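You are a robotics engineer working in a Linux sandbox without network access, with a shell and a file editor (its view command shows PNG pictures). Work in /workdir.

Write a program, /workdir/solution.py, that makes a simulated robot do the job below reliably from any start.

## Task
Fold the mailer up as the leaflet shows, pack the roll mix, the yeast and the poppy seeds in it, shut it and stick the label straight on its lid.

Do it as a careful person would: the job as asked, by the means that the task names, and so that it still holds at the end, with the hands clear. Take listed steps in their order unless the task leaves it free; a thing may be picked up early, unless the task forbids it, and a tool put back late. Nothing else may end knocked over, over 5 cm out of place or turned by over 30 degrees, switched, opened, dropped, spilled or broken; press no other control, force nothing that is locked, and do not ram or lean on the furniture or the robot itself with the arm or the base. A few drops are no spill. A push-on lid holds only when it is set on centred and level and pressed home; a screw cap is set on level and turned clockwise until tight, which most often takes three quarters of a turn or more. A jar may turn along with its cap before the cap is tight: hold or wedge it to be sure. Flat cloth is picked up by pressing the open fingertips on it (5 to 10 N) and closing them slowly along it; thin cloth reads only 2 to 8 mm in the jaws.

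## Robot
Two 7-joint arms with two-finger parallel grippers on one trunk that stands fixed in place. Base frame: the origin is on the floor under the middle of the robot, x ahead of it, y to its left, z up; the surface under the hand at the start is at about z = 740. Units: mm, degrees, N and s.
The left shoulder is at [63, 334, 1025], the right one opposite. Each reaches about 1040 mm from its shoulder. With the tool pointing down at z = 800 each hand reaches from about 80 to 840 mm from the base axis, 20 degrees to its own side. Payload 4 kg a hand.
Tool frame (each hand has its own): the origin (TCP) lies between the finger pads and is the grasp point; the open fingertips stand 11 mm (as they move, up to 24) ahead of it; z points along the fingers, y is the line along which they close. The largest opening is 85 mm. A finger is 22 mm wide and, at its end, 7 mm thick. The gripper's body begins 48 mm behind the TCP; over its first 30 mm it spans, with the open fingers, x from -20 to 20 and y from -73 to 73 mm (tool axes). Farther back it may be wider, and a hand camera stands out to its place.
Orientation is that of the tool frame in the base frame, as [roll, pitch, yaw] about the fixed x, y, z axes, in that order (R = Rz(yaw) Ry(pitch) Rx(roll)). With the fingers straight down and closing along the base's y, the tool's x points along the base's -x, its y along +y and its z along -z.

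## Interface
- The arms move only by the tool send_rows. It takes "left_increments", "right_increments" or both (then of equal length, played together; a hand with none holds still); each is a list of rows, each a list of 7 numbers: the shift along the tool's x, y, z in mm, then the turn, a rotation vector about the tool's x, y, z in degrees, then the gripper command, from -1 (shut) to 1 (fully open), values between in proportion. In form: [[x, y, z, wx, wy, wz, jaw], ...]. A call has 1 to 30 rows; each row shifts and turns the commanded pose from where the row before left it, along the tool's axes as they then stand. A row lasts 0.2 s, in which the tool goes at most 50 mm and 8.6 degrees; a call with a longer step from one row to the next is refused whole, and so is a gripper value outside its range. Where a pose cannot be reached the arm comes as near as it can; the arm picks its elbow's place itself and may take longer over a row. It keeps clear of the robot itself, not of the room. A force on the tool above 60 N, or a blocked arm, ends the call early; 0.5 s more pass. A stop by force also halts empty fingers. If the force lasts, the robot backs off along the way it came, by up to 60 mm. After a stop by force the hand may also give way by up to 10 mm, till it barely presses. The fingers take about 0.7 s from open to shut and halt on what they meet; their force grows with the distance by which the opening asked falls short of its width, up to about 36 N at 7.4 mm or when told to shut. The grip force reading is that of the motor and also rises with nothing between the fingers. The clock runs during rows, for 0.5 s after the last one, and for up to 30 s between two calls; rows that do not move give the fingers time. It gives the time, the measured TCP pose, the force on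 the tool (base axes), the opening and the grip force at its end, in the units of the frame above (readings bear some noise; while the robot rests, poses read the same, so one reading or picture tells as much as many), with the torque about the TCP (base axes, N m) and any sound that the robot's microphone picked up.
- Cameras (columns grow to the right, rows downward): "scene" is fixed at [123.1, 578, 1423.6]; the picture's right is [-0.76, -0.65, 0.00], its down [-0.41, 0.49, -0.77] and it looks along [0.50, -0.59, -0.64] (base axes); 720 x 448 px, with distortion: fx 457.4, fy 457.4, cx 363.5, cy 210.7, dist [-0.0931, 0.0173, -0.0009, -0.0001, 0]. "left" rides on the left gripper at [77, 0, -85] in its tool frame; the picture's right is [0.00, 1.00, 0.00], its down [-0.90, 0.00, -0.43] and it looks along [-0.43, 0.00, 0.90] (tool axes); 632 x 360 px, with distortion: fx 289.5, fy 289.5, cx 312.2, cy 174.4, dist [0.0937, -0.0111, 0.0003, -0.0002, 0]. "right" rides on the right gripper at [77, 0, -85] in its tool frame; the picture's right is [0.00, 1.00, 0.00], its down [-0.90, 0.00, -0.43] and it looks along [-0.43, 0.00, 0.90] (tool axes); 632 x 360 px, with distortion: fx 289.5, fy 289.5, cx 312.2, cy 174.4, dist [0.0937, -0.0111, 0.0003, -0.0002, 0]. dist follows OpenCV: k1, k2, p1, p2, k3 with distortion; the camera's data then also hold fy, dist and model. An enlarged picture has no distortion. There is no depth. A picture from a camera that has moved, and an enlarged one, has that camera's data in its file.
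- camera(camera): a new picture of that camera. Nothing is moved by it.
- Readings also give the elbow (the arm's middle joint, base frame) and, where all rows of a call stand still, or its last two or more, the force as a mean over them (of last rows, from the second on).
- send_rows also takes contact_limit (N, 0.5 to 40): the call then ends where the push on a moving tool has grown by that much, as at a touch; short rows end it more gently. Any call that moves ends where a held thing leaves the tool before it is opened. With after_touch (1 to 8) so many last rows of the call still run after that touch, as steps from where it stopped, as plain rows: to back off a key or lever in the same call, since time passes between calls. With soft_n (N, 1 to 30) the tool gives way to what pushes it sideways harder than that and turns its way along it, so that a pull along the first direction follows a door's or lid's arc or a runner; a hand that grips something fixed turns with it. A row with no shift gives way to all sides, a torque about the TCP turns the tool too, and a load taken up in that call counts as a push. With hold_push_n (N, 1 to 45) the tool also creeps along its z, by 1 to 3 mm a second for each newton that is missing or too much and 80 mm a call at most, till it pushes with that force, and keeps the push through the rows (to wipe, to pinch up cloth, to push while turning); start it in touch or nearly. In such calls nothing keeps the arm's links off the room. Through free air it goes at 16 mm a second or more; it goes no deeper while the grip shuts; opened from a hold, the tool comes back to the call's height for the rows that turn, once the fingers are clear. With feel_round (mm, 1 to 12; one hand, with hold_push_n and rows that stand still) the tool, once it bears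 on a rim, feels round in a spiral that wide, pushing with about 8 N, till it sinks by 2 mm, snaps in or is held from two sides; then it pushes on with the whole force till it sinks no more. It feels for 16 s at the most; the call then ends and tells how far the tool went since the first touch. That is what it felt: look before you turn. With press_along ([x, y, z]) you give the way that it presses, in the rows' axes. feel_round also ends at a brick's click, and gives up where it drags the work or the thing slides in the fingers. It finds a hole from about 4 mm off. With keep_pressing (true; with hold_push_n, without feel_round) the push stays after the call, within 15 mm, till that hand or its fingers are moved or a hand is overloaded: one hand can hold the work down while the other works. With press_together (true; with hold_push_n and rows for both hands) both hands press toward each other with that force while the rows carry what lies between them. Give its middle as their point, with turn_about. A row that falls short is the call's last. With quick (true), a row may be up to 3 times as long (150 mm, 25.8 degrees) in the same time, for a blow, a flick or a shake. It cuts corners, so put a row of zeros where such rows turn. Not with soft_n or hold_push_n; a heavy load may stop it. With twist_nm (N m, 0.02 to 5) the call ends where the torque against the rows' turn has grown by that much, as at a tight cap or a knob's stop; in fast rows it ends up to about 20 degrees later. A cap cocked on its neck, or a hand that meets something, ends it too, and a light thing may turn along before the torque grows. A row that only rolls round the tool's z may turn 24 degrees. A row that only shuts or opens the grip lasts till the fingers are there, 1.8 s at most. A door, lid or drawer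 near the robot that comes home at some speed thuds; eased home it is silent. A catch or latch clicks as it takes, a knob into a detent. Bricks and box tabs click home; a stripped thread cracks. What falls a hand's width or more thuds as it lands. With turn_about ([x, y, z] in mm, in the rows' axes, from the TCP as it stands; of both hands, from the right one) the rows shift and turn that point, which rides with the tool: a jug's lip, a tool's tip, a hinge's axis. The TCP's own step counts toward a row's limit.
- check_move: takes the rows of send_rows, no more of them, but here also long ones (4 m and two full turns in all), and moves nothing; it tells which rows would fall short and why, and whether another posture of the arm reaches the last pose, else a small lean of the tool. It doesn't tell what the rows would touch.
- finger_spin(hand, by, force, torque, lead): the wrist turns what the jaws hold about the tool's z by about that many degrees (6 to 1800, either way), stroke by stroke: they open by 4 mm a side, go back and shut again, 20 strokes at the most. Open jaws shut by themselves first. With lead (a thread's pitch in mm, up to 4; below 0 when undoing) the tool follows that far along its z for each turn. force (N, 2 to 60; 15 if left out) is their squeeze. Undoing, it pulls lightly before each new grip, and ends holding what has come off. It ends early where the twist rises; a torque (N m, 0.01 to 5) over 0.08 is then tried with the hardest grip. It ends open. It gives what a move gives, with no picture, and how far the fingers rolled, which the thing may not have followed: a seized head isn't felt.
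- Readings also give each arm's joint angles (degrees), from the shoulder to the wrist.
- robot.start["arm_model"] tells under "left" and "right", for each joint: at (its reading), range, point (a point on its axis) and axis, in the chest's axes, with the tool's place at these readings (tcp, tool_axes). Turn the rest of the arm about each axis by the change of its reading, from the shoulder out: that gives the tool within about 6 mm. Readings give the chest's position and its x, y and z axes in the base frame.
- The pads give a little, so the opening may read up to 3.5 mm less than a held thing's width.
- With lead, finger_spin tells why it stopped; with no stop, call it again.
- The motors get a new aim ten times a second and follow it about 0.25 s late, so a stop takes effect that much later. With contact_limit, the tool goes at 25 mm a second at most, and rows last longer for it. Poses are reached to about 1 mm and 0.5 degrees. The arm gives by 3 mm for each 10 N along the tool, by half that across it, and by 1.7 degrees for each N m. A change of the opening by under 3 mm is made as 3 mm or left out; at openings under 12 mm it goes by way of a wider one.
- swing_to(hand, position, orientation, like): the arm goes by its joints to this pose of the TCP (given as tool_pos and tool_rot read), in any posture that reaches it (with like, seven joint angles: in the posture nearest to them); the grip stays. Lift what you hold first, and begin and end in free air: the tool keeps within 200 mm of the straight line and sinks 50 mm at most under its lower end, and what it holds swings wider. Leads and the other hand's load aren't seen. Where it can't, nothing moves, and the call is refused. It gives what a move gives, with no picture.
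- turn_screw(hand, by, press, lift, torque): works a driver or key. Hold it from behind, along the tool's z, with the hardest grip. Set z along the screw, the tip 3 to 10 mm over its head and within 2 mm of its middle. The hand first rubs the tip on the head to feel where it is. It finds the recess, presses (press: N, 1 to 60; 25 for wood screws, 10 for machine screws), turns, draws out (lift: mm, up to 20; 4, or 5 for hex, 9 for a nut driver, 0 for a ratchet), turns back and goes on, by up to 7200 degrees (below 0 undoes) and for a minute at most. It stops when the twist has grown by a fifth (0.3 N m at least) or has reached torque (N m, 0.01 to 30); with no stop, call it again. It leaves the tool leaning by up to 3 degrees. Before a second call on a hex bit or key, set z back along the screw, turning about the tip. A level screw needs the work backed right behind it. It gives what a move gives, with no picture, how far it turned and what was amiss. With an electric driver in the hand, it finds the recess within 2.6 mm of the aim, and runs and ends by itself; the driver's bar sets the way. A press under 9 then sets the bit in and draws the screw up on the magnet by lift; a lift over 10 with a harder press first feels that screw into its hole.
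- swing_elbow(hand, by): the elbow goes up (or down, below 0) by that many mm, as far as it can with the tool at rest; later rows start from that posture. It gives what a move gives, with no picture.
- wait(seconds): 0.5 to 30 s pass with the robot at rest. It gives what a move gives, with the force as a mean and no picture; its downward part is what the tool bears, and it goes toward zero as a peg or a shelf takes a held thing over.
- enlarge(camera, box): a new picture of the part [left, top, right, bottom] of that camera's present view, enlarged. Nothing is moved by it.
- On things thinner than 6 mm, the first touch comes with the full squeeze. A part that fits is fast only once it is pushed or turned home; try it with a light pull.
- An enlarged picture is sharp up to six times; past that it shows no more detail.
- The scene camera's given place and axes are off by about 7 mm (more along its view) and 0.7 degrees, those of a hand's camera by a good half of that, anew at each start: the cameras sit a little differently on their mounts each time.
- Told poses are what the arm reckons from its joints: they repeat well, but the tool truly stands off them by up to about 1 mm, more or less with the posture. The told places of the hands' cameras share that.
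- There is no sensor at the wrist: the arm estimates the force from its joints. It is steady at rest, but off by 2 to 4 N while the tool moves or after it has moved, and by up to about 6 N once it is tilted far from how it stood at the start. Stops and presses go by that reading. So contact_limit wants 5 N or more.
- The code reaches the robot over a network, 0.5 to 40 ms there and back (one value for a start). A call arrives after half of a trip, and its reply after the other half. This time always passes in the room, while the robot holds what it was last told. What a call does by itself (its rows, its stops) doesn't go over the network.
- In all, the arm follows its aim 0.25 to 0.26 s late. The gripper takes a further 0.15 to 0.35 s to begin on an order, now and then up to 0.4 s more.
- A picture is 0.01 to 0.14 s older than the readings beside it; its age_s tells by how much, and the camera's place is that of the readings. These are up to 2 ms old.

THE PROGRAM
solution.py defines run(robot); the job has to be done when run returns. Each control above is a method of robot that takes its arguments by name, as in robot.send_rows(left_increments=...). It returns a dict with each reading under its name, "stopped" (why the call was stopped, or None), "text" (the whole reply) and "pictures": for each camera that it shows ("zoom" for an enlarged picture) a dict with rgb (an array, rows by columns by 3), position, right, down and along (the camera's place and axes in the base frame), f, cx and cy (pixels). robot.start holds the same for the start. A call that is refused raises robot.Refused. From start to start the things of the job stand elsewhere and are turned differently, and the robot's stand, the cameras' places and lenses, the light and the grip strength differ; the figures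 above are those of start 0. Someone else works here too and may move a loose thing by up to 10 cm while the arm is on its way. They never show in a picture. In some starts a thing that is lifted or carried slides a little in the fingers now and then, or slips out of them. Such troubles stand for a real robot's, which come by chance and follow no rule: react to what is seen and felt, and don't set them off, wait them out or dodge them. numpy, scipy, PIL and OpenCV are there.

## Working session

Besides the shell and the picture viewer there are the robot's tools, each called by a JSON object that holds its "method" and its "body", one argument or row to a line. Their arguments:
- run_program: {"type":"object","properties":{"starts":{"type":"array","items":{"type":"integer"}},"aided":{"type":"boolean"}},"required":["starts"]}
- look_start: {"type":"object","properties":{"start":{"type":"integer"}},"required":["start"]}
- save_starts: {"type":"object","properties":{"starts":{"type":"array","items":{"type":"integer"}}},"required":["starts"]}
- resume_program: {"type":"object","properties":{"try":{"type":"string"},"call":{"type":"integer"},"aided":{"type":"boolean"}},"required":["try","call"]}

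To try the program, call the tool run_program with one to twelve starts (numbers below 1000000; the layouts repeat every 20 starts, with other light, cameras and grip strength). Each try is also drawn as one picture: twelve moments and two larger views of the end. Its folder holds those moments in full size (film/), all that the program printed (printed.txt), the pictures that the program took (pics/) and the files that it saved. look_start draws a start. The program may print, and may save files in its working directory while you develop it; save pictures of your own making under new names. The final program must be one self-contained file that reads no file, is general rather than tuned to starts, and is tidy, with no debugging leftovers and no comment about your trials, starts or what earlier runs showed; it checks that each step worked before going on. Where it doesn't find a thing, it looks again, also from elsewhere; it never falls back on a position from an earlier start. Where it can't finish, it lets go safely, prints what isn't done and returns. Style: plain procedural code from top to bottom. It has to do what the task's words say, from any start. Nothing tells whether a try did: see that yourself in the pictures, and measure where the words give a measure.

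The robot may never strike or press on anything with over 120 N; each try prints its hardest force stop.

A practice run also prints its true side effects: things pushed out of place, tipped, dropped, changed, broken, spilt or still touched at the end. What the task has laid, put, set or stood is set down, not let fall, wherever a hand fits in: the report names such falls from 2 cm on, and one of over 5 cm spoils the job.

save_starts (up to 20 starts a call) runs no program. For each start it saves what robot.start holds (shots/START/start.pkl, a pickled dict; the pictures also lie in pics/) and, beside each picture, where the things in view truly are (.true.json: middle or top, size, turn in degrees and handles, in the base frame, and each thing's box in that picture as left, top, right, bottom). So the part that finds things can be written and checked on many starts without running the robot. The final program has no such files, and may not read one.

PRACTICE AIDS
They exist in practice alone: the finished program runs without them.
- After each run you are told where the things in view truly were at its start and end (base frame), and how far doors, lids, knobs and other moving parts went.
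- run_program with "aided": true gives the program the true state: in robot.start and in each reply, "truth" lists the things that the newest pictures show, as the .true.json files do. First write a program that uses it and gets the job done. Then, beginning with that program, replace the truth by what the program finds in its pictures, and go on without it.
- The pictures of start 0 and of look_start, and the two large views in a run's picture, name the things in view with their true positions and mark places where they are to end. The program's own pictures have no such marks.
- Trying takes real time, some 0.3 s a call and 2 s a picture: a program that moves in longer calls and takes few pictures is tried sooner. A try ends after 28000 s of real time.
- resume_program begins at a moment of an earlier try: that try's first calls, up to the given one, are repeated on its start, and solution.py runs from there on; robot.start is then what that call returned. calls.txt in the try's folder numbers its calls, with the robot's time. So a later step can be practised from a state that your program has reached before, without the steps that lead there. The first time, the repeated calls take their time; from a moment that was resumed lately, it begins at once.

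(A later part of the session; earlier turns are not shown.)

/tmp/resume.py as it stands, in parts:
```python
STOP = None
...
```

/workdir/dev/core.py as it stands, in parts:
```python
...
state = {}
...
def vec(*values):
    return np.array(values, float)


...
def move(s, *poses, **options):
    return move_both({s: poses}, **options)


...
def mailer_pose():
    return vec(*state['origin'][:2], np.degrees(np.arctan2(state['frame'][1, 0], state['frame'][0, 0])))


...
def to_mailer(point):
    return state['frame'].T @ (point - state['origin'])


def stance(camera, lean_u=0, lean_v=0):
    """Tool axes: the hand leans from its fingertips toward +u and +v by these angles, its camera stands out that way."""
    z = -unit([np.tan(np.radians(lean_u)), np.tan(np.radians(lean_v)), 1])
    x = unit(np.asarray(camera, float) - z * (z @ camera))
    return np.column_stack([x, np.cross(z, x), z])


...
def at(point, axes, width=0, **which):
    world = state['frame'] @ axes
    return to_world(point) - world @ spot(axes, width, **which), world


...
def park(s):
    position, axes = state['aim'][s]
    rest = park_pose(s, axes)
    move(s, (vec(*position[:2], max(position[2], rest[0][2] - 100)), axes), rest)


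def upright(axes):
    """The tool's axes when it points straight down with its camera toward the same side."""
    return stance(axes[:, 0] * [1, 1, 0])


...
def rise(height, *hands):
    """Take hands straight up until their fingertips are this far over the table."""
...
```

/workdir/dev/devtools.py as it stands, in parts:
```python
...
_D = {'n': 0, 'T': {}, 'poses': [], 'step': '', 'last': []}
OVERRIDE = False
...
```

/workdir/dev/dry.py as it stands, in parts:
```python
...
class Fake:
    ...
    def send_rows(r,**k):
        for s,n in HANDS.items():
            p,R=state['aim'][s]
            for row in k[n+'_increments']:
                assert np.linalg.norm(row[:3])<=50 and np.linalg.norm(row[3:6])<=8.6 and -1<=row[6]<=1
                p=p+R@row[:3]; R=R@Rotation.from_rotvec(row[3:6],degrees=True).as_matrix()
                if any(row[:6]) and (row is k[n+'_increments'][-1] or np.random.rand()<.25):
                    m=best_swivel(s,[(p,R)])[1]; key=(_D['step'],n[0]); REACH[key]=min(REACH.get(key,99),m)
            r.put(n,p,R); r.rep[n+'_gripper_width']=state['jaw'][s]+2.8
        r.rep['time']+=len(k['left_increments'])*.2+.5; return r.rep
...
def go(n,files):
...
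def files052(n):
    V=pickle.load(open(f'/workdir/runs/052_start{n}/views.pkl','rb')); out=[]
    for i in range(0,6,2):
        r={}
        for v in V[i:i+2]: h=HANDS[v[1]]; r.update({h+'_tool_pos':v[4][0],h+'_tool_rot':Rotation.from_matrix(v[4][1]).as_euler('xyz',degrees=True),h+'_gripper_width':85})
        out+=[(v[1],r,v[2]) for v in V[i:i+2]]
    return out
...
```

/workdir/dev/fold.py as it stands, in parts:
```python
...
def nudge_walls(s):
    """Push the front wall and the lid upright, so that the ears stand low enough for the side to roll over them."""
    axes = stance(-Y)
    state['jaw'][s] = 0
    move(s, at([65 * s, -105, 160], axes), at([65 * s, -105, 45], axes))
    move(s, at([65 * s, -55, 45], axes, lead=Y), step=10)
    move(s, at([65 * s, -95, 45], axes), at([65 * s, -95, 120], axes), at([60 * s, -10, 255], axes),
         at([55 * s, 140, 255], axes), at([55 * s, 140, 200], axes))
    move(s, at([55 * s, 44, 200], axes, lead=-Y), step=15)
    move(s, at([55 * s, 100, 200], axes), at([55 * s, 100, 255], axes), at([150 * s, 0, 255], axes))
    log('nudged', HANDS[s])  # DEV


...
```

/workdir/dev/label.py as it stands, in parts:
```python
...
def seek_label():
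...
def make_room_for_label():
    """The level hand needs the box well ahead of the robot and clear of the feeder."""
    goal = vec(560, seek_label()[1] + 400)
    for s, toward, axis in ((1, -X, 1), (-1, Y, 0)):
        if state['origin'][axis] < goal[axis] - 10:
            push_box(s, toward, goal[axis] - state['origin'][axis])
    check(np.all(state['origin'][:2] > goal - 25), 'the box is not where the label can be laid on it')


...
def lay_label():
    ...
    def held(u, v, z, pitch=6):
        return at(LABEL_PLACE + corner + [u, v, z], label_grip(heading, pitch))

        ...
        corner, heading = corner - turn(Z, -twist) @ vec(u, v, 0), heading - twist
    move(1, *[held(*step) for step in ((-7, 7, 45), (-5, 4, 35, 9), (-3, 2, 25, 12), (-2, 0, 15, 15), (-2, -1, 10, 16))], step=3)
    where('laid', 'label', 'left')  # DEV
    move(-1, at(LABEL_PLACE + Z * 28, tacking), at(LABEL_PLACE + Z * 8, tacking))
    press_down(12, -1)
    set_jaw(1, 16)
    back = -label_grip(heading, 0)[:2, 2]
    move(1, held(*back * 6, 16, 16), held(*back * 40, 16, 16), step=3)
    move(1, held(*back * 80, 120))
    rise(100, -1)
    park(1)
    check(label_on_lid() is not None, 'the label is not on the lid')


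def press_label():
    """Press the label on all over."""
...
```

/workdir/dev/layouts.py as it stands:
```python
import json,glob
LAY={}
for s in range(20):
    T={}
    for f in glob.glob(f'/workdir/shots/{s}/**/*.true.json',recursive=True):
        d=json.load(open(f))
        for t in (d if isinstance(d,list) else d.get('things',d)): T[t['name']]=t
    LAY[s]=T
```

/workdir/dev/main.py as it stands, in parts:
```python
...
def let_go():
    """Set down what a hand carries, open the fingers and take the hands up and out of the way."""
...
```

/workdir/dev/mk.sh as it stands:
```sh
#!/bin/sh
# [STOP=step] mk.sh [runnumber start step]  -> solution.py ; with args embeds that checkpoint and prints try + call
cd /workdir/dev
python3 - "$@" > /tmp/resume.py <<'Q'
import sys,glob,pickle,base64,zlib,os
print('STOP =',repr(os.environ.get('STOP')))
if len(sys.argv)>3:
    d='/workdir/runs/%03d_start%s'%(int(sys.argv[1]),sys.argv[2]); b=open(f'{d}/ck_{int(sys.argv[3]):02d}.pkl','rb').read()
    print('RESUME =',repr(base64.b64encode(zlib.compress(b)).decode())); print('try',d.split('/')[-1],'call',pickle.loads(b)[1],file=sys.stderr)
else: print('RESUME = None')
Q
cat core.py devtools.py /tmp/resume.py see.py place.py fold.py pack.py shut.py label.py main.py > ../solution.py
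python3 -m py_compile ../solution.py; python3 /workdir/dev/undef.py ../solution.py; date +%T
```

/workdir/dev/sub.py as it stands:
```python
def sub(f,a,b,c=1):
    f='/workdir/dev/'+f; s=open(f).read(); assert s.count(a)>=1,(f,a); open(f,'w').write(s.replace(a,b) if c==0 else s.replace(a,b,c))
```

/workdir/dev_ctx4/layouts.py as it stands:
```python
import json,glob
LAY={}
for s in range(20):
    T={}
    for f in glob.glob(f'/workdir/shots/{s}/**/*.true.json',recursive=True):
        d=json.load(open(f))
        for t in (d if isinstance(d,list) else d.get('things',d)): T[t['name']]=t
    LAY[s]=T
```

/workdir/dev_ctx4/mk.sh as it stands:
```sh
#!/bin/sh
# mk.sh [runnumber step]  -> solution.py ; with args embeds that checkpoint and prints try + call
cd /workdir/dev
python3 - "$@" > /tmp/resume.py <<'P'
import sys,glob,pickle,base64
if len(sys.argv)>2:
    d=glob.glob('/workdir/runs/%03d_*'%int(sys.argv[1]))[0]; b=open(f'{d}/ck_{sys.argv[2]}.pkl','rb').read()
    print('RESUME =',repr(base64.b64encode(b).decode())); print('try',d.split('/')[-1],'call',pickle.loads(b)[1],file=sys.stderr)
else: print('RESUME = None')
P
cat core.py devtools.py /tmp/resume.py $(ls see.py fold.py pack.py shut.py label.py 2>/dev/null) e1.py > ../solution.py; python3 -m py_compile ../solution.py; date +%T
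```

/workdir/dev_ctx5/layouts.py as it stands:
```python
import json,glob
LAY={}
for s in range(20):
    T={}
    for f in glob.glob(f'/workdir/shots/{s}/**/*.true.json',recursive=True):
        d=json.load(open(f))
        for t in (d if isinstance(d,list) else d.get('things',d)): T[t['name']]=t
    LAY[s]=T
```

```bash
cd /workdir/dev; cat > /tmp/t2.py <<'E'
import sys; A=sys.argv[1:]; sys.argv=['x']
exec(open('/workdir/dev/dry.py').read().replace("key=(_D['step'],n[0]);","key=(_D['step'],n[0]); m<-2 and print(key,round(m),p,to_mailer(p),R[:,2],round(np.linalg.norm(p-309.5*R[:,2]-vec(60,-330*s,1025))));"))
for a in A: go(int(a),files052(int(a))); print(state['feeder'],mailer_pose())
E
python3 /tmp/t2.py 0 7 | cut -c1-150; python3 -c "
exec(open('layouts.py').read())
for s in range(20):
    k=[n for n in LAY[s] if 'label' in n]; print(s,[(n,LAY[s][n]['centre'][:2],LAY[s][n]['yaw']) for n in k if n=='label'],end=' ')"
```

```text
0 1024 edge 358.0 | goal [503.  55. -90.] pi | heading 75 11.0
     {}
[ 694.5 -219.5 -123.8] [560.  180.5 -90. ]
('lay_label', 'r') -180 [ 466.8 -156.2  857.4] [106.2 -93.2 117.4] [ 0.7  0.7 -0.2] 221
('lay_label', 'r') -180 [ 457.1 -165.9  890.7] [ 115.9 -102.9  150.7] [ 0.7  0.7 -0.2] 206
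('lay_label', 'r') -180 [ 447.5 -175.5  924. ] [ 125.5 -112.5  184. ] [ 0.7  0.7 -0.1] 194
('lay_label', 'r') -180 [ 438.9 -212.7  948.2] [ 162.7 -121.1  208.2] [ 0.7  0.7 -0.4] 198
('lay_label', 'r') -180 [ 434.6 -231.3  957.3] [ 181.3 -125.4  217.3] [ 0.6  0.6 -0.5] 221
7 946 edge 310.0 | goal [455. -50. -90.] pi | heading 45 -2.0007820891
     {('lay_label', 'r'): -99}
[ 565.9 -449.1  -55.3] [560. -50. -90.]
0 [('label', [695.0, -220.0], -124.0)] 1 [('label', [534.0, -235.0], -78.0)] 2 [('label', [630.0, -336.0], -74.0)] 3 [('label', [650.0, -226.0], -122.0)] 4 [('label', [435.0, -354.0], -78.0)] 5 [('label', [473.0, -299.0], -87.0)] 6 [('label', [507.0, -283.0], -106.0)] 7 [('label', [567.0, -449.0], -55.0)] 8 [('label', [474.0, -325.0], -91.0)] 9 [('label', [443.0, -317.0], -74.0)] 10 [('label', [549.0, -366.0], -73.0)] 11 [('label', [511.0, -204.0], -94.0)] 12 [('label', [505.0, -227.0], -64.0)] 13 [('label', [633.0, -195.0], -65.0)] 14 [('label', [448.0, -391.0], -106.0)] 15 [('label', [644.0, -306.0], -70.0)] 16 [('label', [632.0, -314.0], -64.0)] 17 [('label', [746.0, -303.0], -103.0)] 18 [('label', [508.0, -294.0], -111.0)] 19 [('label', [653.0, -350.0], -62.0)] 
```

```bash
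cd /workdir/dev; python3 - <<'E'
from sub import sub
sub('label.py',"goal = vec(560, seek_label()[1] + 400)","goal = vec(560, max(seek_label()[1] + 400, 70))")
sub('fold.py',"""at([55 * s, 140, 255], axes), at([55 * s, 140, 200], axes))""","""at([55 * s, 140, 255], stance(-Y, 0, -12)), at([55 * s, 140, 200], axes))""")
E
./mk.sh; python3 /tmp/t2.py 0 7 | cut -c1-150
```

```text
01:12:02
0 1024 edge 358.0 | goal [503.  55. -90.] pi | heading 75 11.0
     {}
[ 694.5 -219.5 -123.8] [560.  180.5 -90. ]
('lay_label', 'r') -180 [447.5 -55.5 924. ] [ 125.5 -112.5  184. ] [ 0.7  0.7 -0.1] 192
('lay_label', 'r') -180 [ 434.6 -111.3  957.3] [ 181.3 -125.4  217.3] [ 0.6  0.6 -0.5] 202
('lay_label', 'r') -180 [ 430.2 -129.8  966.4] [ 199.8 -129.8  226.4] [ 0.6  0.6 -0.6] 233
7 966 edge 310.0 | goal [455. -50. -90.] pi | heading 45 1.00410776228
     {('lay_label', 'r'): -99}
[ 565.9 -449.1  -55.3] [560.  70. -90.]
```

```bash
cd /workdir/dev; python3 - <<'E'
from sub import sub
sub('label.py',"""    move(1, held(*back * 80, 120))
    rise(100, -1)
    park(1)
""","""    rise(100, -1)
    park(-1)
    position, axes = state['aim'][1]
    move(1, (position + Z * 20, axes), (position + Z * 150, upright(axes)))
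    park(1)
""")
E
./mk.sh; python3 /tmp/t2.py 7 | cut -c1-150
```

```text
01:12:25
7 972 edge 310.0 | goal [455. -50. -90.] pi | heading 45 1.00410776228
     {('lay_label', 'r'): 0}
[ 565.9 -449.1  -55.3] [560.  70. -90.]
```

{"method": "run_program", "body": {
  "starts": [0,7,11,12,13,14,17,19],
  "aided": true
}}

```text
start 0: the program ran to its end; ended at 938 s after 570 calls; force stops 1, the hardest at 60 N; side effects: none; picture: runs/054_start0/film.png
truly, at the start (base frame, mm): mailer middle [496.0, 42.0, 741.0], turned -88.0 degrees; roll mix middle [765.0, 245.0, 756.0], turned 35.0 degrees; mailer inside top [500.0, 43.0, 743.0], turned -88.0 degrees; yeast middle [458.0, 318.0, 750.0], turned -99.0 degrees; poppy seeds middle [640.0, 270.0, 750.0], turned -116.0 degrees; label middle [695.0, -220.0, 815.0], turned -124.0 degrees; mailer right inner wall middle [504.0, -149.0, 741.0], turned to 0.0 degrees (shut 90.0, open 0.0); mailer right wall top middle [503.0, -117.0, 741.0], turned to 0.0 degrees (shut 90.0, open 0.0); mailer right outer wall middle [501.0, -85.0, 741.0], turned to -0.0 degrees (shut 90.0, open 0.0); mailer right back ear middle [588.0, -75.0, 741.0], turned to 0.0 degrees (shut 90.0, open 0.0); mailer right front ear middle [414.0, -82.0, 741.0], turned to -0.0 degrees (shut 90.0, open 0.0); mailer left inner wall middle [489.0, 234.0, 741.0], turned to 0.0 degrees (shut 90.0, open 0.0); mailer right lid wing middle [676.0, -59.0, 741.0], turned to 0.0 degrees (shut 90.0, open 0.0); label feeder middle [724.0, -239.0, 777.0], turned -124.0 degrees; mailer left wall top middle [490.0, 202.0, 741.0], turned to 0.0 degrees (shut 90.0, open 0.0); mailer back wall middle [584.0, 46.0, 741.0], turned to -0.0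 degrees (shut 90.0, open 0.0)
truly, at the end (base frame, mm): mailer middle [507.0, 7.0, 741.0], turned -89.0 degrees; roll mix middle [508.0, 64.0, 759.0], turned 1.0 degrees; mailer inside top [511.0, 7.0, 743.0], turned -89.0 degrees; yeast middle [530.0, -17.0, 753.0], turned -90.0 degrees; poppy seeds middle [482.0, -15.0, 753.0], turned -89.0 degrees; label middle [695.0, -220.0, 815.0], turned -124.0 degrees; mailer left inner wall middle [504.0, 190.0, 766.0], turned to 39.0 degrees (shut 90.0, open 0.0); mailer left lid wing middle [568.0, 116.0, 858.0], turned to 0.1 degrees (shut 90.0, open 0.0); mailer right lid wing middle [571.0, -101.0, 858.0], turned to 0.3 degrees (shut 90.0, open 0.0); mailer right wall top middle [508.0, -88.0, 800.0], turned to 88.5 degrees (shut 90.0, open 0.0); mailer left wall top middle [504.0, 167.0, 746.0], turned to 0.9 degrees (shut 90.0, open 0.0); mailer left front ear middle [468.0, 116.0, 769.0], turned to 55.4 degrees (shut 90.0, open 0.0); mailer right outer wall middle [508.0, -92.0, 771.0], turned to 89.5 degrees (shut 90.0, open 0.0); mailer left outer wall middle [505.0, 134.0, 744.0], turned to 3.9 degrees (shut 90.0, open 0.0); mailer right inner wall middle [508.0, -85.0, 771.0], turned to 90.8 degrees (shut 90.0, open 0.0); mailer left back ear middle [543.0, 117.0, 770.0], turned to 56.4 degrees (shut 90.0, open 0.0)
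truly, parts that move: mailer right inner wall turns from 90 (shut) to 0 (open) degrees: 0 at the start, 0 to 140.4 on the way, 90.8 at the end; mailer right wall top turns from 90 (shut) to 0 (open) degrees: 0 at the start, -3.2 to 89.5 on the way, 88.5 at the end; mailer right outer wall turns from 90 (shut) to 0 (open) degrees: -0 at the start, -0.2 to 90.5 on the way, 89.5 at the end; mailer right back ear turns from 90 (shut) to 0 (open) degrees: 0 at the start, -69.1 to 118.8 on the way, 89.5 at the end; mailer right front ear turns from 90 (shut) to 0 (open) degrees: -0 at the start, -43.3 to 119.3 on the way, 89.5 at the end; mailer left inner wall turns from 90 (shut) to 0 (open) degrees: 0 at the start, 0 to 76.1 on the way, 39 at the end; mailer right lid wing turns from 90 (shut) to 0 (open) degrees: 0 at the start, 0 to 0.3 on the way, 0.3 at the end; mailer left wall top turns from 90 (shut) to 0 (open) degrees: 0 at the start, -0.2 to 12 on the way, 0.9 at the end
Could not fold up and lock the left side: an arm was stopped: stopped in row 6 (right hand): the force on the tool passed its limit at 60 N (the readings are from after the stop); the commanded pose is now the measured one.
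Could not pack the poppy seeds: an arm was stopped: out of reach.
Could not pack the poppy seeds: an arm was stopped: out of reach.
Could not pack the poppy seeds: an arm was stopped: out of reach.
Not done: pack the poppy seeds; fold the left wing; fold the right wing; fold the tuck flap; shut the lid; bring the box into place for the label; lay the label on the lid; press the label on straight.

start 7: the program ran to its end; ended at 1311 s after 793 calls; force stops 0; side effects: none; picture: runs/054_start7/film.png
truly, at the start (base frame, mm): mailer middle [509.0, -124.0, 741.0], turned -95.0 degrees; roll mix middle [707.0, 158.0, 756.0], turned 92.0 degrees; mailer inside top [513.0, -124.0, 743.0], turned -95.0 degrees; yeast middle [423.0, 126.0, 750.0], turned -47.0 degrees; poppy seeds middle [525.0, 281.0, 750.0], turned 145.0 degrees; label middle [567.0, -449.0, 815.0], turned -55.0 degrees; mailer right outer wall middle [497.0, -251.0, 741.0], turned to -0.0 degrees (shut 90.0, open 0.0); mailer right wall top middle [494.0, -283.0, 741.0], turned to 0.0 degrees (shut 90.0, open 0.0); mailer right inner wall middle [491.0, -314.0, 741.0], turned to 0.0 degrees (shut 90.0, open 0.0); mailer right front ear middle [411.0, -236.0, 741.0], turned to -0.0 degrees (shut 90.0, open 0.0); mailer right back ear middle [584.0, -252.0, 741.0], turned to 0.0 degrees (shut 90.0, open 0.0); mailer front wall middle [421.0, -115.0, 741.0], turned to 0.0 degrees (shut 90.0, open 0.0); mailer back wall middle [597.0, -132.0, 741.0], turned to -0.0 degrees (shut 90.0, open 0.0); label feeder middle [596.0, -429.0, 777.0], turned -55.0 degrees; mailer right lid wing middle [674.0, -248.0, 741.0], turned to 0.0 degrees (shut 90.0, open 0.0); mailer left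 inner wall middle [527.0, 67.0, 741.0], turned to 0.0 degrees (shut 90.0, open 0.0)
truly, at the end (base frame, mm): mailer middle [560.0, 69.0, 741.0], turned -92.0 degrees; label middle [558.0, 47.0, 800.0], turned -90.0 degrees; mailer right wall top middle [557.0, -26.0, 800.0], turned to 85.2 degrees (shut 90.0, open 0.0); mailer right front ear middle [524.0, -25.0, 769.0], turned to 89.5 degrees (shut 90.0, open 0.0); mailer right lid wing middle [558.0, -16.0, 776.0], turned to 95.1 degrees (shut 90.0, open 0.0); mailer right inner wall middle [557.0, -22.0, 772.0], turned to 94.0 degrees (shut 90.0, open 0.0); mailer right outer wall middle [557.0, -29.0, 771.0], turned to 89.5 degrees (shut 90.0, open 0.0); mailer front wall middle [500.0, 71.0, 770.0], turned to 89.4 degrees (shut 90.0, open 0.0); mailer tuck flap middle [503.0, 71.0, 769.0], turned to 88.1 degrees (shut 90.0, open 0.0); mailer lid middle [560.0, 69.0, 797.0], turned to 91.4 degrees (shut 90.0, open 0.0); mailer back wall middle [618.0, 68.0, 771.0], turned to 90.9 degrees (shut 90.0, open 0.0); mailer left wall top middle [562.0, 164.0, 800.0], turned to 89.3 degrees (shut 90.0, open 0.0); mailer left lid wing middle [562.0, 154.0, 776.0], turned to 95.0 degrees (shut 90.0, open 0.0); mailer left front ear middle [529.0, 165.0, 769.0], turned to 89.5 degrees (shut 90.0, open 0.0); mailer left inner wall middle [562.0, 161.0, 771.0], turned to 90.0 degrees (shut 90.0, open 0.0); mailer left outer wall middle [562.0, 168.0, 771.0], turned to 89.5 degrees (shut 90.0, open 0.0)
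truly, parts that move: mailer right outer wall turns from 90 (shut) to 0 (open) degrees: -0 at the start, -0.1 to 90.5 on the way, 89.5 at the end; mailer right wall top turns from 90 (shut) to 0 (open) degrees: 0 at the start, -3.2 to 86.9 on the way, 85.2 at the end; mailer right inner wall turns from 90 (shut) to 0 (open) degrees: 0 at the start, 0 to 137.9 on the way, 94 at the end; mailer right front ear turns from 90 (shut) to 0 (open) degrees: -0 at the start, -35.7 to 120 on the way, 89.5 at the end; mailer right back ear turns from 90 (shut) to 0 (open) degrees: 0 at the start, -64.8 to 120.5 on the way, 89.5 at the end; mailer front wall turns from 90 (shut) to 0 (open) degrees: 0 at the start, 0 to 150.2 on the way, 89.4 at the end; mailer back wall turns from 90 (shut) to 0 (open) degrees: -0 at the start, -0 to 158.3 on the way, 90.9 at the end; mailer right lid wing turns from 90 (shut) to 0 (open) degrees: 0 at the start, -1.5 to 159.8 on the way, 95.1 at the end
Could not shut the lid: the lid does not stay shut.
Could not lay the label on the lid: an arm was stopped: out of reach.
The right hand could not be taken clear: an arm was stopped: out of reach.
Could not lay the label on the lid: an arm was stopped: out of reach.
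The right hand could not be taken clear: an arm was stopped: out of reach.
Could not lay the label on the lid: an arm was stopped: out of reach.
The right hand could not be taken clear: an arm was stopped: out of reach.
Not done: lay the label on the lid; press the label on straight.

start 11: the program ran to its end; ended at 1429 s after 873 calls; force stops 0; side effects: none; picture: runs/054_start11/film.png
truly, at the start (base frame, mm): mailer middle [477.0, 66.0, 741.0], turned -103.0 degrees; roll mix middle [711.0, 310.0, 756.0], turned -15.0 degrees; mailer inside top [481.0, 65.0, 743.0], turned -103.0 degrees; yeast middle [497.0, 369.0, 750.0], turned 64.0 degrees; poppy seeds middle [617.0, 422.0, 750.0], turned 48.0 degrees; label middle [511.0, -204.0, 815.0], turned -94.0 degrees; mailer right front ear middle [365.0, -32.0, 741.0], turned to -0.0 degrees (shut 90.0, open 0.0); mailer right outer wall middle [448.0, -58.0, 741.0], turned to -0.0 degrees (shut 90.0, open 0.0); mailer right wall top middle [441.0, -90.0, 741.0], turned to 0.0 degrees (shut 90.0, open 0.0); mailer right inner wall middle [433.0, -121.0, 741.0], turned to 0.0 degrees (shut 90.0, open 0.0); mailer front wall middle [392.0, 86.0, 741.0], turned to 0.0 degrees (shut 90.0, open 0.0); mailer right back ear middle [534.0, -72.0, 741.0], turned to 0.0 degrees (shut 90.0, open 0.0); label feeder middle [546.0, -206.0, 777.0], turned -94.0 degrees; mailer back wall middle [563.0, 45.0, 741.0], turned to -0.0 degrees (shut 90.0, open 0.0); mailer right lid wing middle [623.0, -80.0, 741.0], turned to 0.0 degrees (shut 90.0, open 0.0); mailer left front ear middle [421.0, 203.0, 741.0], turned to -0.0 degrees (shut 90.0, open 0.0)
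truly, at the end (base frame, mm): mailer middle [559.0, 199.0, 741.0], turned -87.0 degrees; label middle [565.0, 177.0, 799.0], turned -85.0 degrees; label feeder middle [546.0, -206.0, 777.0], turned -94.0 degrees; mailer left wall top middle [554.0, 294.0, 800.0], turned to 86.9 degrees (shut 90.0, open 0.0); mailer right wall top middle [565.0, 104.0, 800.0], turned to 85.2 degrees (shut 90.0, open 0.0); mailer right front ear middle [531.0, 103.0, 769.0], turned to 89.5 degrees (shut 90.0, open 0.0); mailer left outer wall middle [554.0, 298.0, 771.0], turned to 89.5 degrees (shut 90.0, open 0.0); mailer left inner wall middle [554.0, 291.0, 771.0], turned to 92.4 degrees (shut 90.0, open 0.0); mailer left lid wing middle [555.0, 284.0, 776.0], turned to 95.2 degrees (shut 90.0, open 0.0); mailer right outer wall middle [565.0, 101.0, 771.0], turned to 89.5 degrees (shut 90.0, open 0.0); mailer right inner wall middle [564.0, 108.0, 772.0], turned to 94.1 degrees (shut 90.0, open 0.0); mailer right lid wing middle [564.0, 116.0, 776.0], turned to 98.4 degrees (shut 90.0, open 0.0); mailer front wall middle [500.0, 196.0, 770.0], turned to 89.3 degrees (shut 90.0, open 0.0); mailer lid middle [560.0, 199.0, 797.0], turned to 91.5 degrees (shut 90.0, open 0.0); mailer tuck flap middle [503.0, 196.0, 769.0], turned to 88.0 degrees (shut 90.0, open 0.0)
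truly, parts that move: mailer right front ear turns from 90 (shut) to 0 (open) degrees: -0 at the start, -43.2 to 118.8 on the way, 89.5 at the end; mailer right outer wall turns from 90 (shut) to 0 (open) degrees: -0 at the start, -0.2 to 90.5 on the way, 89.5 at the end; mailer right wall top turns from 90 (shut) to 0 (open) degrees: 0 at the start, -3 to 86.1 on the way, 85.2 at the end; mailer right inner wall turns from 90 (shut) to 0 (open) degrees: 0 at the start, 0 to 133.2 on the way, 94.1 at the end; mailer front wall turns from 90 (shut) to 0 (open) degrees: 0 at the start, 0 to 152 on the way, 89.3 at the end; mailer right back ear turns from 90 (shut) to 0 (open) degrees: 0 at the start, -64.1 to 119 on the way, 89.5 at the end; mailer back wall turns from 90 (shut) to 0 (open) degrees: -0 at the start, -0 to 157.8 on the way, 90.8 at the end; mailer right lid wing turns from 90 (shut) to 0 (open) degrees: 0 at the start, -1.4 to 165.2 on the way, 98.4 at the end
Could not shut the lid: the lid does not stay shut.
The mailer is folded, packed, shut and labelled.

start 12: the program ran to its end; ended at 1475 s after 897 calls; force stops 1, the hardest at 63 N; side effects: none; picture: runs/054_start12/film.png
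truly, at the start (base frame, mm): mailer middle [373.0, 236.0, 741.0], turned -106.0 degrees; roll mix middle [683.0, 452.0, 756.0], turned -106.0 degrees; mailer inside top [377.0, 235.0, 743.0], turned -106.0 degrees; yeast middle [511.0, 572.0, 750.0], turned -141.0 degrees; poppy seeds middle [713.0, 295.0, 750.0], turned -115.0 degrees; label middle [505.0, -227.0, 815.0], turned -64.0 degrees; mailer right wall top middle [330.0, 82.0, 741.0], turned to 0.0 degrees (shut 90.0, open 0.0); mailer right inner wall middle [322.0, 51.0, 741.0], turned to 0.0 degrees (shut 90.0, open 0.0); mailer right outer wall middle [339.0, 113.0, 741.0], turned to -0.0 degrees (shut 90.0, open 0.0); mailer right back ear middle [424.0, 96.0, 741.0], turned to 0.0 degrees (shut 90.0, open 0.0); mailer right front ear middle [257.0, 143.0, 741.0], turned to -0.0 degrees (shut 90.0, open 0.0); mailer right lid wing middle [513.0, 85.0, 741.0], turned to 0.0 degrees (shut 90.0, open 0.0); mailer back wall middle [458.0, 212.0, 741.0], turned to -0.0 degrees (shut 90.0, open 0.0); mailer lid middle [541.0, 189.0, 741.0], turned to -0.0 degrees (shut 90.0, open 0.0); mailer front wall middle [288.0, 259.0, 741.0], turned to 0.0 degrees (shut 90.0, open 0.0); mailer left inner wall middle [424.0, 421.0, 741.0], turned to 0.0 degrees (shut 90.0, open 0.0)
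truly, at the end (base frame, mm): mailer middle [561.0, 178.0, 741.0], turned -87.0 degrees; label middle [565.0, 156.0, 799.0], turned -86.0 degrees; label feeder middle [536.0, -211.0, 777.0], turned -64.0 degrees; mailer left wall top middle [556.0, 273.0, 799.0], turned to 91.2 degrees (shut 90.0, open 0.0); mailer right wall top middle [566.0, 83.0, 800.0], turned to 89.1 degrees (shut 90.0, open 0.0); mailer left front ear middle [523.0, 271.0, 769.0], turned to 89.5 degrees (shut 90.0, open 0.0); mailer left outer wall middle [556.0, 276.0, 771.0], turned to 89.5 degrees (shut 90.0, open 0.0); mailer right outer wall middle [566.0, 80.0, 771.0], turned to 89.5 degrees (shut 90.0, open 0.0); mailer left inner wall middle [556.0, 269.0, 771.0], turned to 88.1 degrees (shut 90.0, open 0.0); mailer left lid wing middle [557.0, 263.0, 776.0], turned to 95.5 degrees (shut 90.0, open 0.0); mailer right inner wall middle [566.0, 87.0, 771.0], turned to 90.2 degrees (shut 90.0, open 0.0); mailer right lid wing middle [566.0, 93.0, 776.0], turned to 94.7 degrees (shut 90.0, open 0.0); mailer front wall middle [502.0, 175.0, 770.0], turned to 89.4 degrees (shut 90.0, open 0.0); mailer tuck flap middle [505.0, 175.0, 769.0], turned to 88.0 degrees (shut 90.0, open 0.0); mailer lid middle [562.0, 178.0, 797.0], turned to 91.5 degrees (shut 90.0, open 0.0)
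truly, parts that move: mailer right wall top turns from 90 (shut) to 0 (open) degrees: 0 at the start, -2.7 to 91.5 on the way, 89.1 at the end; mailer right inner wall turns from 90 (shut) to 0 (open) degrees: 0 at the start, 0 to 139.3 on the way, 90.2 at the end; mailer right outer wall turns from 90 (shut) to 0 (open) degrees: -0 at the start, -0.2 to 90.5 on the way, 89.5 at the end; mailer right back ear turns from 90 (shut) to 0 (open) degrees: 0 at the start, -61.2 to 121.6 on the way, 89.5 at the end; mailer right front ear turns from 90 (shut) to 0 (open) degrees: -0 at the start, -39.3 to 120.8 on the way, 89.5 at the end; mailer right lid wing turns from 90 (shut) to 0 (open) degrees: 0 at the start, -0.5 to 159.6 on the way, 94.7 at the end; mailer back wall turns from 90 (shut) to 0 (open) degrees: -0 at the start, -0 to 157.1 on the way, 90.8 at the end; mailer lid turns from 90 (shut) to 0 (open) degrees: -0 at the start, -5.3 to 91.5 on the way, 91.5 at the end
Could not fold up and lock the left side: an arm was stopped: out of reach.
Could not fold up and lock the left side: an arm was stopped: stopped in row 2 (left hand): the force on the tool passed its limit at 63 N (the readings are from after the stop); the commanded pose is now the measured one.
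The mailer is folded, packed, shut and labelled.

start 13: the program ran to its end; ended at 1304 s after 805 calls; force stops 0; side effects: none; picture: runs/054_start13/film.png
truly, at the start (base frame, mm): mailer middle [517.0, 39.0, 741.0], turned -89.0 degrees; roll mix middle [698.0, 312.0, 756.0], turned -30.0 degrees; mailer inside top [521.0, 39.0, 743.0], turned -89.0 degrees; yeast middle [461.0, 393.0, 750.0], turned -4.0 degrees; poppy seeds middle [612.0, 462.0, 750.0], turned -2.0 degrees; label middle [633.0, -195.0, 815.0], turned -65.0 degrees; mailer right outer wall middle [519.0, -89.0, 741.0], turned to -0.0 degrees (shut 90.0, open 0.0); mailer right wall top middle [520.0, -121.0, 741.0], turned to 0.0 degrees (shut 90.0, open 0.0); mailer right inner wall middle [520.0, -153.0, 741.0], turned to 0.0 degrees (shut 90.0, open 0.0); mailer right back ear middle [606.0, -81.0, 741.0], turned to 0.0 degrees (shut 90.0, open 0.0); label feeder middle [665.0, -180.0, 777.0], turned -65.0 degrees; mailer right front ear middle [432.0, -84.0, 741.0], turned to -0.0 degrees (shut 90.0, open 0.0); mailer back wall middle [605.0, 40.0, 741.0], turned to -0.0 degrees (shut 90.0, open 0.0); mailer right lid wing middle [695.0, -66.0, 741.0], turned to 0.0 degrees (shut 90.0, open 0.0); mailer front wall middle [429.0, 37.0, 741.0], turned to 0.0 degrees (shut 90.0, open 0.0); mailer lid middle [691.0, 42.0, 741.0], turned to -0.0 degrees (shut 90.0, open 0.0)
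truly, at the end (base frame, mm): mailer middle [493.0, 122.0, 741.0], turned -87.0 degrees; roll mix middle [490.0, 176.0, 759.0], turned 3.0 degrees; poppy seeds middle [470.0, 97.0, 753.0], turned -87.0 degrees; label middle [633.0, -195.0, 815.0], turned -65.0 degrees; mailer left lid wing middle [485.0, 206.0, 812.0], turned to 96.4 degrees (shut 90.0, open 0.0); mailer left wall top middle [488.0, 217.0, 800.0], turned to 88.7 degrees (shut 90.0, open 0.0); mailer right lid wing middle [495.0, 37.0, 812.0], turned to 94.4 degrees (shut 90.0, open 0.0); mailer right wall top middle [499.0, 27.0, 800.0], turned to 86.7 degrees (shut 90.0, open 0.0); mailer left outer wall middle [488.0, 220.0, 771.0], turned to 89.5 degrees (shut 90.0, open 0.0); mailer right outer wall middle [499.0, 24.0, 771.0], turned to 89.5 degrees (shut 90.0, open 0.0); mailer right inner wall middle [498.0, 31.0, 771.0], turned to 92.5 degrees (shut 90.0, open 0.0); mailer tuck flap middle [429.0, 118.0, 866.0], turned to 15.9 degrees (shut 90.0, open 0.0); label feeder middle [665.0, -180.0, 777.0], turned -65.0 degrees; mailer lid middle [502.0, 123.0, 830.0], turned to 57.1 degrees (shut 90.0, open 0.0); mailer front wall middle [435.0, 119.0, 770.0], turned to 91.0 degrees (shut 90.0, open 0.0); mailer back wall middle [551.0, 125.0, 771.0], turned to 91.3 degrees (shut 90.0, open 0.0)
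truly, parts that move: mailer right outer wall turns from 90 (shut) to 0 (open) degrees: -0 at the start, -0.4 to 90.5 on the way, 89.5 at the end; mailer right wall top turns from 90 (shut) to 0 (open) degrees: 0 at the start, -3 to 87.3 on the way, 86.7 at the end; mailer right inner wall turns from 90 (shut) to 0 (open) degrees: 0 at the start, 0 to 140.1 on the way, 92.5 at the end; mailer right back ear turns from 90 (shut) to 0 (open) degrees: 0 at the start, -63.3 to 120 on the way, 89.5 at the end; mailer right front ear turns from 90 (shut) to 0 (open) degrees: -0 at the start, -42.6 to 120.3 on the way, 89.5 at the end; mailer back wall turns from 90 (shut) to 0 (open) degrees: -0 at the start, -0 to 157.7 on the way, 91.3 at the end; mailer right lid wing turns from 90 (shut) to 0 (open) degrees: 0 at the start, 0 to 158.7 on the way, 94.4 at the end; mailer front wall turns from 90 (shut) to 0 (open) degrees: 0 at the start, 0 to 151.9 on the way, 91 at the end
Could not shut the lid: the lid does not stay shut.
Could not shut the lid: the lid does not stay shut.
Could not shut the lid: the lid does not stay shut.
Not done: shut the lid; bring the box into place for the label; lay the label on the lid; press the label on straight.

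start 14: the program ran to its end; ended at 793 s after 493 calls; force stops 0; side effects: none; picture: runs/054_start14/film.png
truly, at the start (base frame, mm): mailer middle [512.0, -156.0, 741.0], turned 18.0 degrees; roll mix middle [608.0, 203.0, 756.0], turned 115.0 degrees; mailer inside top [511.0, -152.0, 743.0], turned 18.0 degrees; yeast middle [358.0, 250.0, 750.0], turned -129.0 degrees; poppy seeds middle [554.0, 329.0, 750.0], turned 77.0 degrees; label middle [448.0, -391.0, 815.0], turned -106.0 degrees; mailer tuck flap middle [430.0, 88.0, 741.0], turned to -0.0 degrees (shut 90.0, open 0.0); mailer front wall middle [540.0, -239.0, 741.0], turned to 0.0 degrees (shut 90.0, open 0.0); mailer left front ear middle [424.0, -276.0, 741.0], turned to -0.0 degrees (shut 90.0, open 0.0); mailer right lid wing middle [559.0, 45.0, 741.0], turned to 0.0 degrees (shut 90.0, open 0.0); label feeder middle [482.0, -401.0, 777.0], turned -106.0 degrees; mailer left outer wall middle [391.0, -196.0, 741.0], turned to -0.0 degrees (shut 90.0, open 0.0); mailer left wall top middle [360.0, -206.0, 741.0], turned to 0.0 degrees (shut 90.0, open 0.0); mailer lid middle [457.0, 10.0, 741.0], turned to -0.0 degrees (shut 90.0, open 0.0); mailer left inner wall middle [330.0, -216.0, 741.0], turned to 0.0 degrees (shut 90.0, open 0.0); mailer back wall middle [484.0, -72.0, 741.0], turned to -0.0 degrees (shut 90.0, open 0.0)
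truly, at the end (base frame, mm): mailer middle [417.0, -46.0, 741.0], turned -88.0 degrees; roll mix middle [417.0, -21.0, 759.0], turned -179.0 degrees; mailer inside top [421.0, -46.0, 743.0], turned -88.0 degrees; yeast middle [358.0, 250.0, 750.0], turned -129.0 degrees; poppy seeds middle [554.0, 329.0, 750.0], turned 77.0 degrees; label middle [448.0, -391.0, 815.0], turned -106.0 degrees; label feeder middle [482.0, -401.0, 777.0], turned -106.0 degrees; mailer left lid wing middle [476.0, 64.0, 858.0], turned to 0.1 degrees (shut 90.0, open 0.0); mailer right lid wing middle [482.0, -153.0, 858.0], turned to 0.3 degrees (shut 90.0, open 0.0); mailer left wall top middle [414.0, 49.0, 800.0], turned to 84.2 degrees (shut 90.0, open 0.0); mailer right wall top middle [420.0, -141.0, 800.0], turned to 80.4 degrees (shut 90.0, open 0.0); mailer left outer wall middle [414.0, 52.0, 771.0], turned to 89.5 degrees (shut 90.0, open 0.0); mailer right outer wall middle [420.0, -145.0, 771.0], turned to 89.6 degrees (shut 90.0, open 0.0); mailer tuck flap middle [482.0, -44.0, 940.0], turned to 1.4 degrees (shut 90.0, open 0.0); mailer right front ear middle [386.0, -142.0, 770.0], turned to 89.5 degrees (shut 90.0, open 0.0); mailer left front ear middle [381.0, 48.0, 770.0], turned to 89.5 degrees (shut 90.0, open 0.0)
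truly, parts that move: mailer tuck flap turns from 90 (shut) to 0 (open) degrees: -0 at the start, -0 to 5.8 on the way, 1.4 at the end; mailer front wall turns from 90 (shut) to 0 (open) degrees: 0 at the start, 0 to 151.6 on the way, 89.2 at the end; mailer left front ear turns from 90 (shut) to 0 (open) degrees: -0 at the start, -41.5 to 120.1 on the way, 89.5 at the end; mailer right lid wing turns from 90 (shut) to 0 (open) degrees: 0 at the start, 0 to 0.3 on the way, 0.3 at the end; mailer left outer wall turns from 90 (shut) to 0 (open) degrees: -0 at the start, -0 to 90.6 on the way, 89.5 at the end; mailer left wall top turns from 90 (shut) to 0 (open) degrees: 0 at the start, -2.9 to 84.2 on the way, 84.2 at the end; mailer lid turns from 90 (shut) to 0 (open) degrees: -0 at the start, -1.3 to 13.4 on the way, -1.3 at the end; mailer left inner wall turns from 90 (shut) to 0 (open) degrees: 0 at the start, 0 to 140.5 on the way, 95.1 at the end
Could not pack the roll mix: an arm was stopped: out of reach.
Could not pack the roll mix: an arm was stopped: out of reach.
Could not pack the roll mix: an arm was stopped: out of reach.
Not done: pack the roll mix; pack the yeast; pack the poppy seeds; fold the left wing; fold the right wing; fold the tuck flap; shut the lid; bring the box into place for the label; lay the label on the lid; press the label on straight.

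start 17: the program ran to its end; ended at 1395 s after 854 calls; force stops 0; side effects: none; picture: runs/054_start17/film.png
truly, at the start (base frame, mm): mailer middle [517.0, 136.0, 741.0], turned -119.0 degrees; roll mix middle [695.0, 354.0, 756.0], turned 153.0 degrees; mailer inside top [520.0, 134.0, 743.0], turned -119.0 degrees; yeast middle [446.0, 372.0, 750.0], turned 118.0 degrees; poppy seeds middle [540.0, 435.0, 750.0], turned 178.0 degrees; label middle [746.0, -303.0, 815.0], turned -103.0 degrees; mailer right inner wall middle [423.0, -31.0, 741.0], turned to 0.0 degrees (shut 90.0, open 0.0); mailer right wall top middle [438.0, -4.0, 741.0], turned to 0.0 degrees (shut 90.0, open 0.0); mailer right outer wall middle [454.0, 25.0, 741.0], turned to -0.0 degrees (shut 90.0, open 0.0); mailer right back ear middle [533.0, -12.0, 741.0], turned to 0.0 degrees (shut 90.0, open 0.0); mailer right front ear middle [382.0, 73.0, 741.0], turned to -0.0 degrees (shut 90.0, open 0.0); mailer right lid wing middle [617.0, -45.0, 741.0], turned to 0.0 degrees (shut 90.0, open 0.0); mailer back wall middle [594.0, 93.0, 741.0], turned to -0.0 degrees (shut 90.0, open 0.0); mailer front wall middle [440.0, 179.0, 741.0], turned to 0.0 degrees (shut 90.0, open 0.0); mailer lid middle [669.0, 50.0, 741.0], turned to -0.0 degrees (shut 90.0, open 0.0); mailer left front ear middle [500.0, 284.0, 741.0], turned to -0.0 degrees (shut 90.0, open 0.0)
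truly, at the end (base frame, mm): mailer middle [562.0, 98.0, 741.0], turned -90.0 degrees; label middle [565.0, 75.0, 799.0], turned -87.0 degrees; mailer right wall top middle [563.0, 3.0, 800.0], turned to 85.6 degrees (shut 90.0, open 0.0); mailer left wall top middle [561.0, 194.0, 800.0], turned to 85.1 degrees (shut 90.0, open 0.0); mailer left front ear middle [528.0, 193.0, 769.0], turned to 89.5 degrees (shut 90.0, open 0.0); mailer right outer wall middle [563.0, 0.0, 771.0], turned to 89.5 degrees (shut 90.0, open 0.0); mailer right inner wall middle [563.0, 7.0, 772.0], turned to 93.7 degrees (shut 90.0, open 0.0); mailer left outer wall middle [561.0, 197.0, 771.0], turned to 89.5 degrees (shut 90.0, open 0.0); mailer right lid wing middle [563.0, 13.0, 776.0], turned to 94.9 degrees (shut 90.0, open 0.0); mailer left inner wall middle [561.0, 190.0, 772.0], turned to 94.2 degrees (shut 90.0, open 0.0); mailer front wall middle [503.0, 98.0, 770.0], turned to 89.4 degrees (shut 90.0, open 0.0); mailer tuck flap middle [506.0, 98.0, 769.0], turned to 88.0 degrees (shut 90.0, open 0.0); mailer lid middle [563.0, 98.0, 797.0], turned to 91.5 degrees (shut 90.0, open 0.0)
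truly, parts that move: mailer right inner wall turns from 90 (shut) to 0 (open) degrees: 0 at the start, 0 to 140.3 on the way, 93.7 at the end; mailer right wall top turns from 90 (shut) to 0 (open) degrees: 0 at the start, -2.6 to 87.4 on the way, 85.6 at the end; mailer right outer wall turns from 90 (shut) to 0 (open) degrees: -0 at the start, -0.4 to 90.7 on the way, 89.5 at the end; mailer right back ear turns from 90 (shut) to 0 (open) degrees: 0 at the start, -61.3 to 121 on the way, 89.5 at the end; mailer right front ear turns from 90 (shut) to 0 (open) degrees: -0 at the start, -36.1 to 120.1 on the way, 89.5 at the end; mailer right lid wing turns from 90 (shut) to 0 (open) degrees: 0 at the start, 0 to 159.7 on the way, 94.9 at the end; mailer back wall turns from 90 (shut) to 0 (open) degrees: -0 at the start, -0 to 157 on the way, 90.8 at the end; mailer front wall turns from 90 (shut) to 0 (open) degrees: 0 at the start, 0 to 150.3 on the way, 89.4 at the end
Could not pack the roll mix: an arm was stopped: out of reach.
Could not shut the lid: the lid does not stay shut.
The mailer is folded, packed, shut and labelled.

start 19: the program ran to its end; ended at 1368 s after 856 calls; force stops 1, the hardest at 60 N; side effects: none; picture: runs/054_start19/film.png
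truly, at the start (base frame, mm): mailer middle [467.0, -36.0, 741.0], turned -71.0 degrees; roll mix middle [693.0, 252.0, 756.0], turned 54.0 degrees; mailer inside top [471.0, -35.0, 743.0], turned -71.0 degrees; yeast middle [496.0, 253.0, 750.0], turned 176.0 degrees; poppy seeds middle [422.0, 330.0, 750.0], turned 132.0 degrees; label middle [653.0, -350.0, 815.0], turned -62.0 degrees; mailer right outer wall middle [509.0, -156.0, 741.0], turned to -0.0 degrees (shut 90.0, open 0.0); mailer right wall top middle [520.0, -187.0, 741.0], turned to 0.0 degrees (shut 90.0, open 0.0); mailer right inner wall middle [531.0, -217.0, 741.0], turned to 0.0 degrees (shut 90.0, open 0.0); mailer right back ear middle [589.0, -121.0, 741.0], turned to 0.0 degrees (shut 90.0, open 0.0); mailer right front ear middle [425.0, -179.0, 741.0], turned to -0.0 degrees (shut 90.0, open 0.0); mailer left lid wing middle [597.0, 125.0, 741.0], turned to 0.0 degrees (shut 90.0, open 0.0); mailer left back ear middle [508.0, 107.0, 741.0], turned to 0.0 degrees (shut 90.0, open 0.0); mailer left inner wall middle [403.0, 145.0, 741.0], turned to 0.0 degrees (shut 90.0, open 0.0); mailer left wall top middle [414.0, 115.0, 741.0], turned to 0.0 degrees (shut 90.0, open 0.0); mailer back wall middle [550.0, -7.0, 741.0], turned to -0.0 degrees (shut 90.0, open 0.0)
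truly, at the end (base frame, mm): label middle [560.0, 49.0, 799.0], turned -89.0 degrees; mailer left wall top middle [560.0, 167.0, 800.0], turned to 85.6 degrees (shut 90.0, open 0.0); mailer right wall top middle [559.0, -23.0, 800.0], turned to 85.7 degrees (shut 90.0, open 0.0); mailer left outer wall middle [560.0, 170.0, 771.0], turned to 89.5 degrees (shut 90.0, open 0.0); mailer right outer wall middle [559.0, -27.0, 771.0], turned to 89.5 degrees (shut 90.0, open 0.0); mailer left inner wall middle [560.0, 163.0, 772.0], turned to 93.7 degrees (shut 90.0, open 0.0); mailer right inner wall middle [559.0, -19.0, 772.0], turned to 93.6 degrees (shut 90.0, open 0.0); mailer left lid wing middle [560.0, 157.0, 776.0], turned to 96.1 degrees (shut 90.0, open 0.0); mailer right lid wing middle [560.0, -13.0, 776.0], turned to 96.6 degrees (shut 90.0, open 0.0); label feeder middle [684.0, -333.0, 777.0], turned -62.0 degrees; mailer front wall middle [500.0, 72.0, 770.0], turned to 89.4 degrees (shut 90.0, open 0.0); mailer tuck flap middle [503.0, 72.0, 769.0], turned to 88.0 degrees (shut 90.0, open 0.0); mailer lid middle [560.0, 72.0, 797.0], turned to 91.5 degrees (shut 90.0, open 0.0)
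truly, parts that move: mailer right outer wall turns from 90 (shut) to 0 (open) degrees: -0 at the start, -0.1 to 90.5 on the way, 89.5 at the end; mailer right wall top turns from 90 (shut) to 0 (open) degrees: 0 at the start, -3 to 90.6 on the way, 85.7 at the end; mailer right inner wall turns from 90 (shut) to 0 (open) degrees: 0 at the start, 0 to 140.1 on the way, 93.6 at the end; mailer right back ear turns from 90 (shut) to 0 (open) degrees: 0 at the start, -65.9 to 121.7 on the way, 89.5 at the end; mailer right front ear turns from 90 (shut) to 0 (open) degrees: -0 at the start, -39.7 to 120.4 on the way, 89.5 at the end; mailer left lid wing turns from 90 (shut) to 0 (open) degrees: 0 at the start, 0 to 161.5 on the way, 96.1 at the end; mailer left back ear turns from 90 (shut) to 0 (open) degrees: 0 at the start, -65.9 to 119.9 on the way, 89.5 at the end; mailer left inner wall turns from 90 (shut) to 0 (open) degrees: 0 at the start, 0 to 140.2 on the way, 93.7 at the end
Could not break the creases of the front and back walls: an arm was stopped: stopped in row 12 (right hand): the force on the tool passed its limit at 60 N (the readings are from after the stop); the commanded pose is now the measured one.
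Could not shut the lid: the lid does not stay shut.
The mailer is folded, packed, shut and labelled.
```

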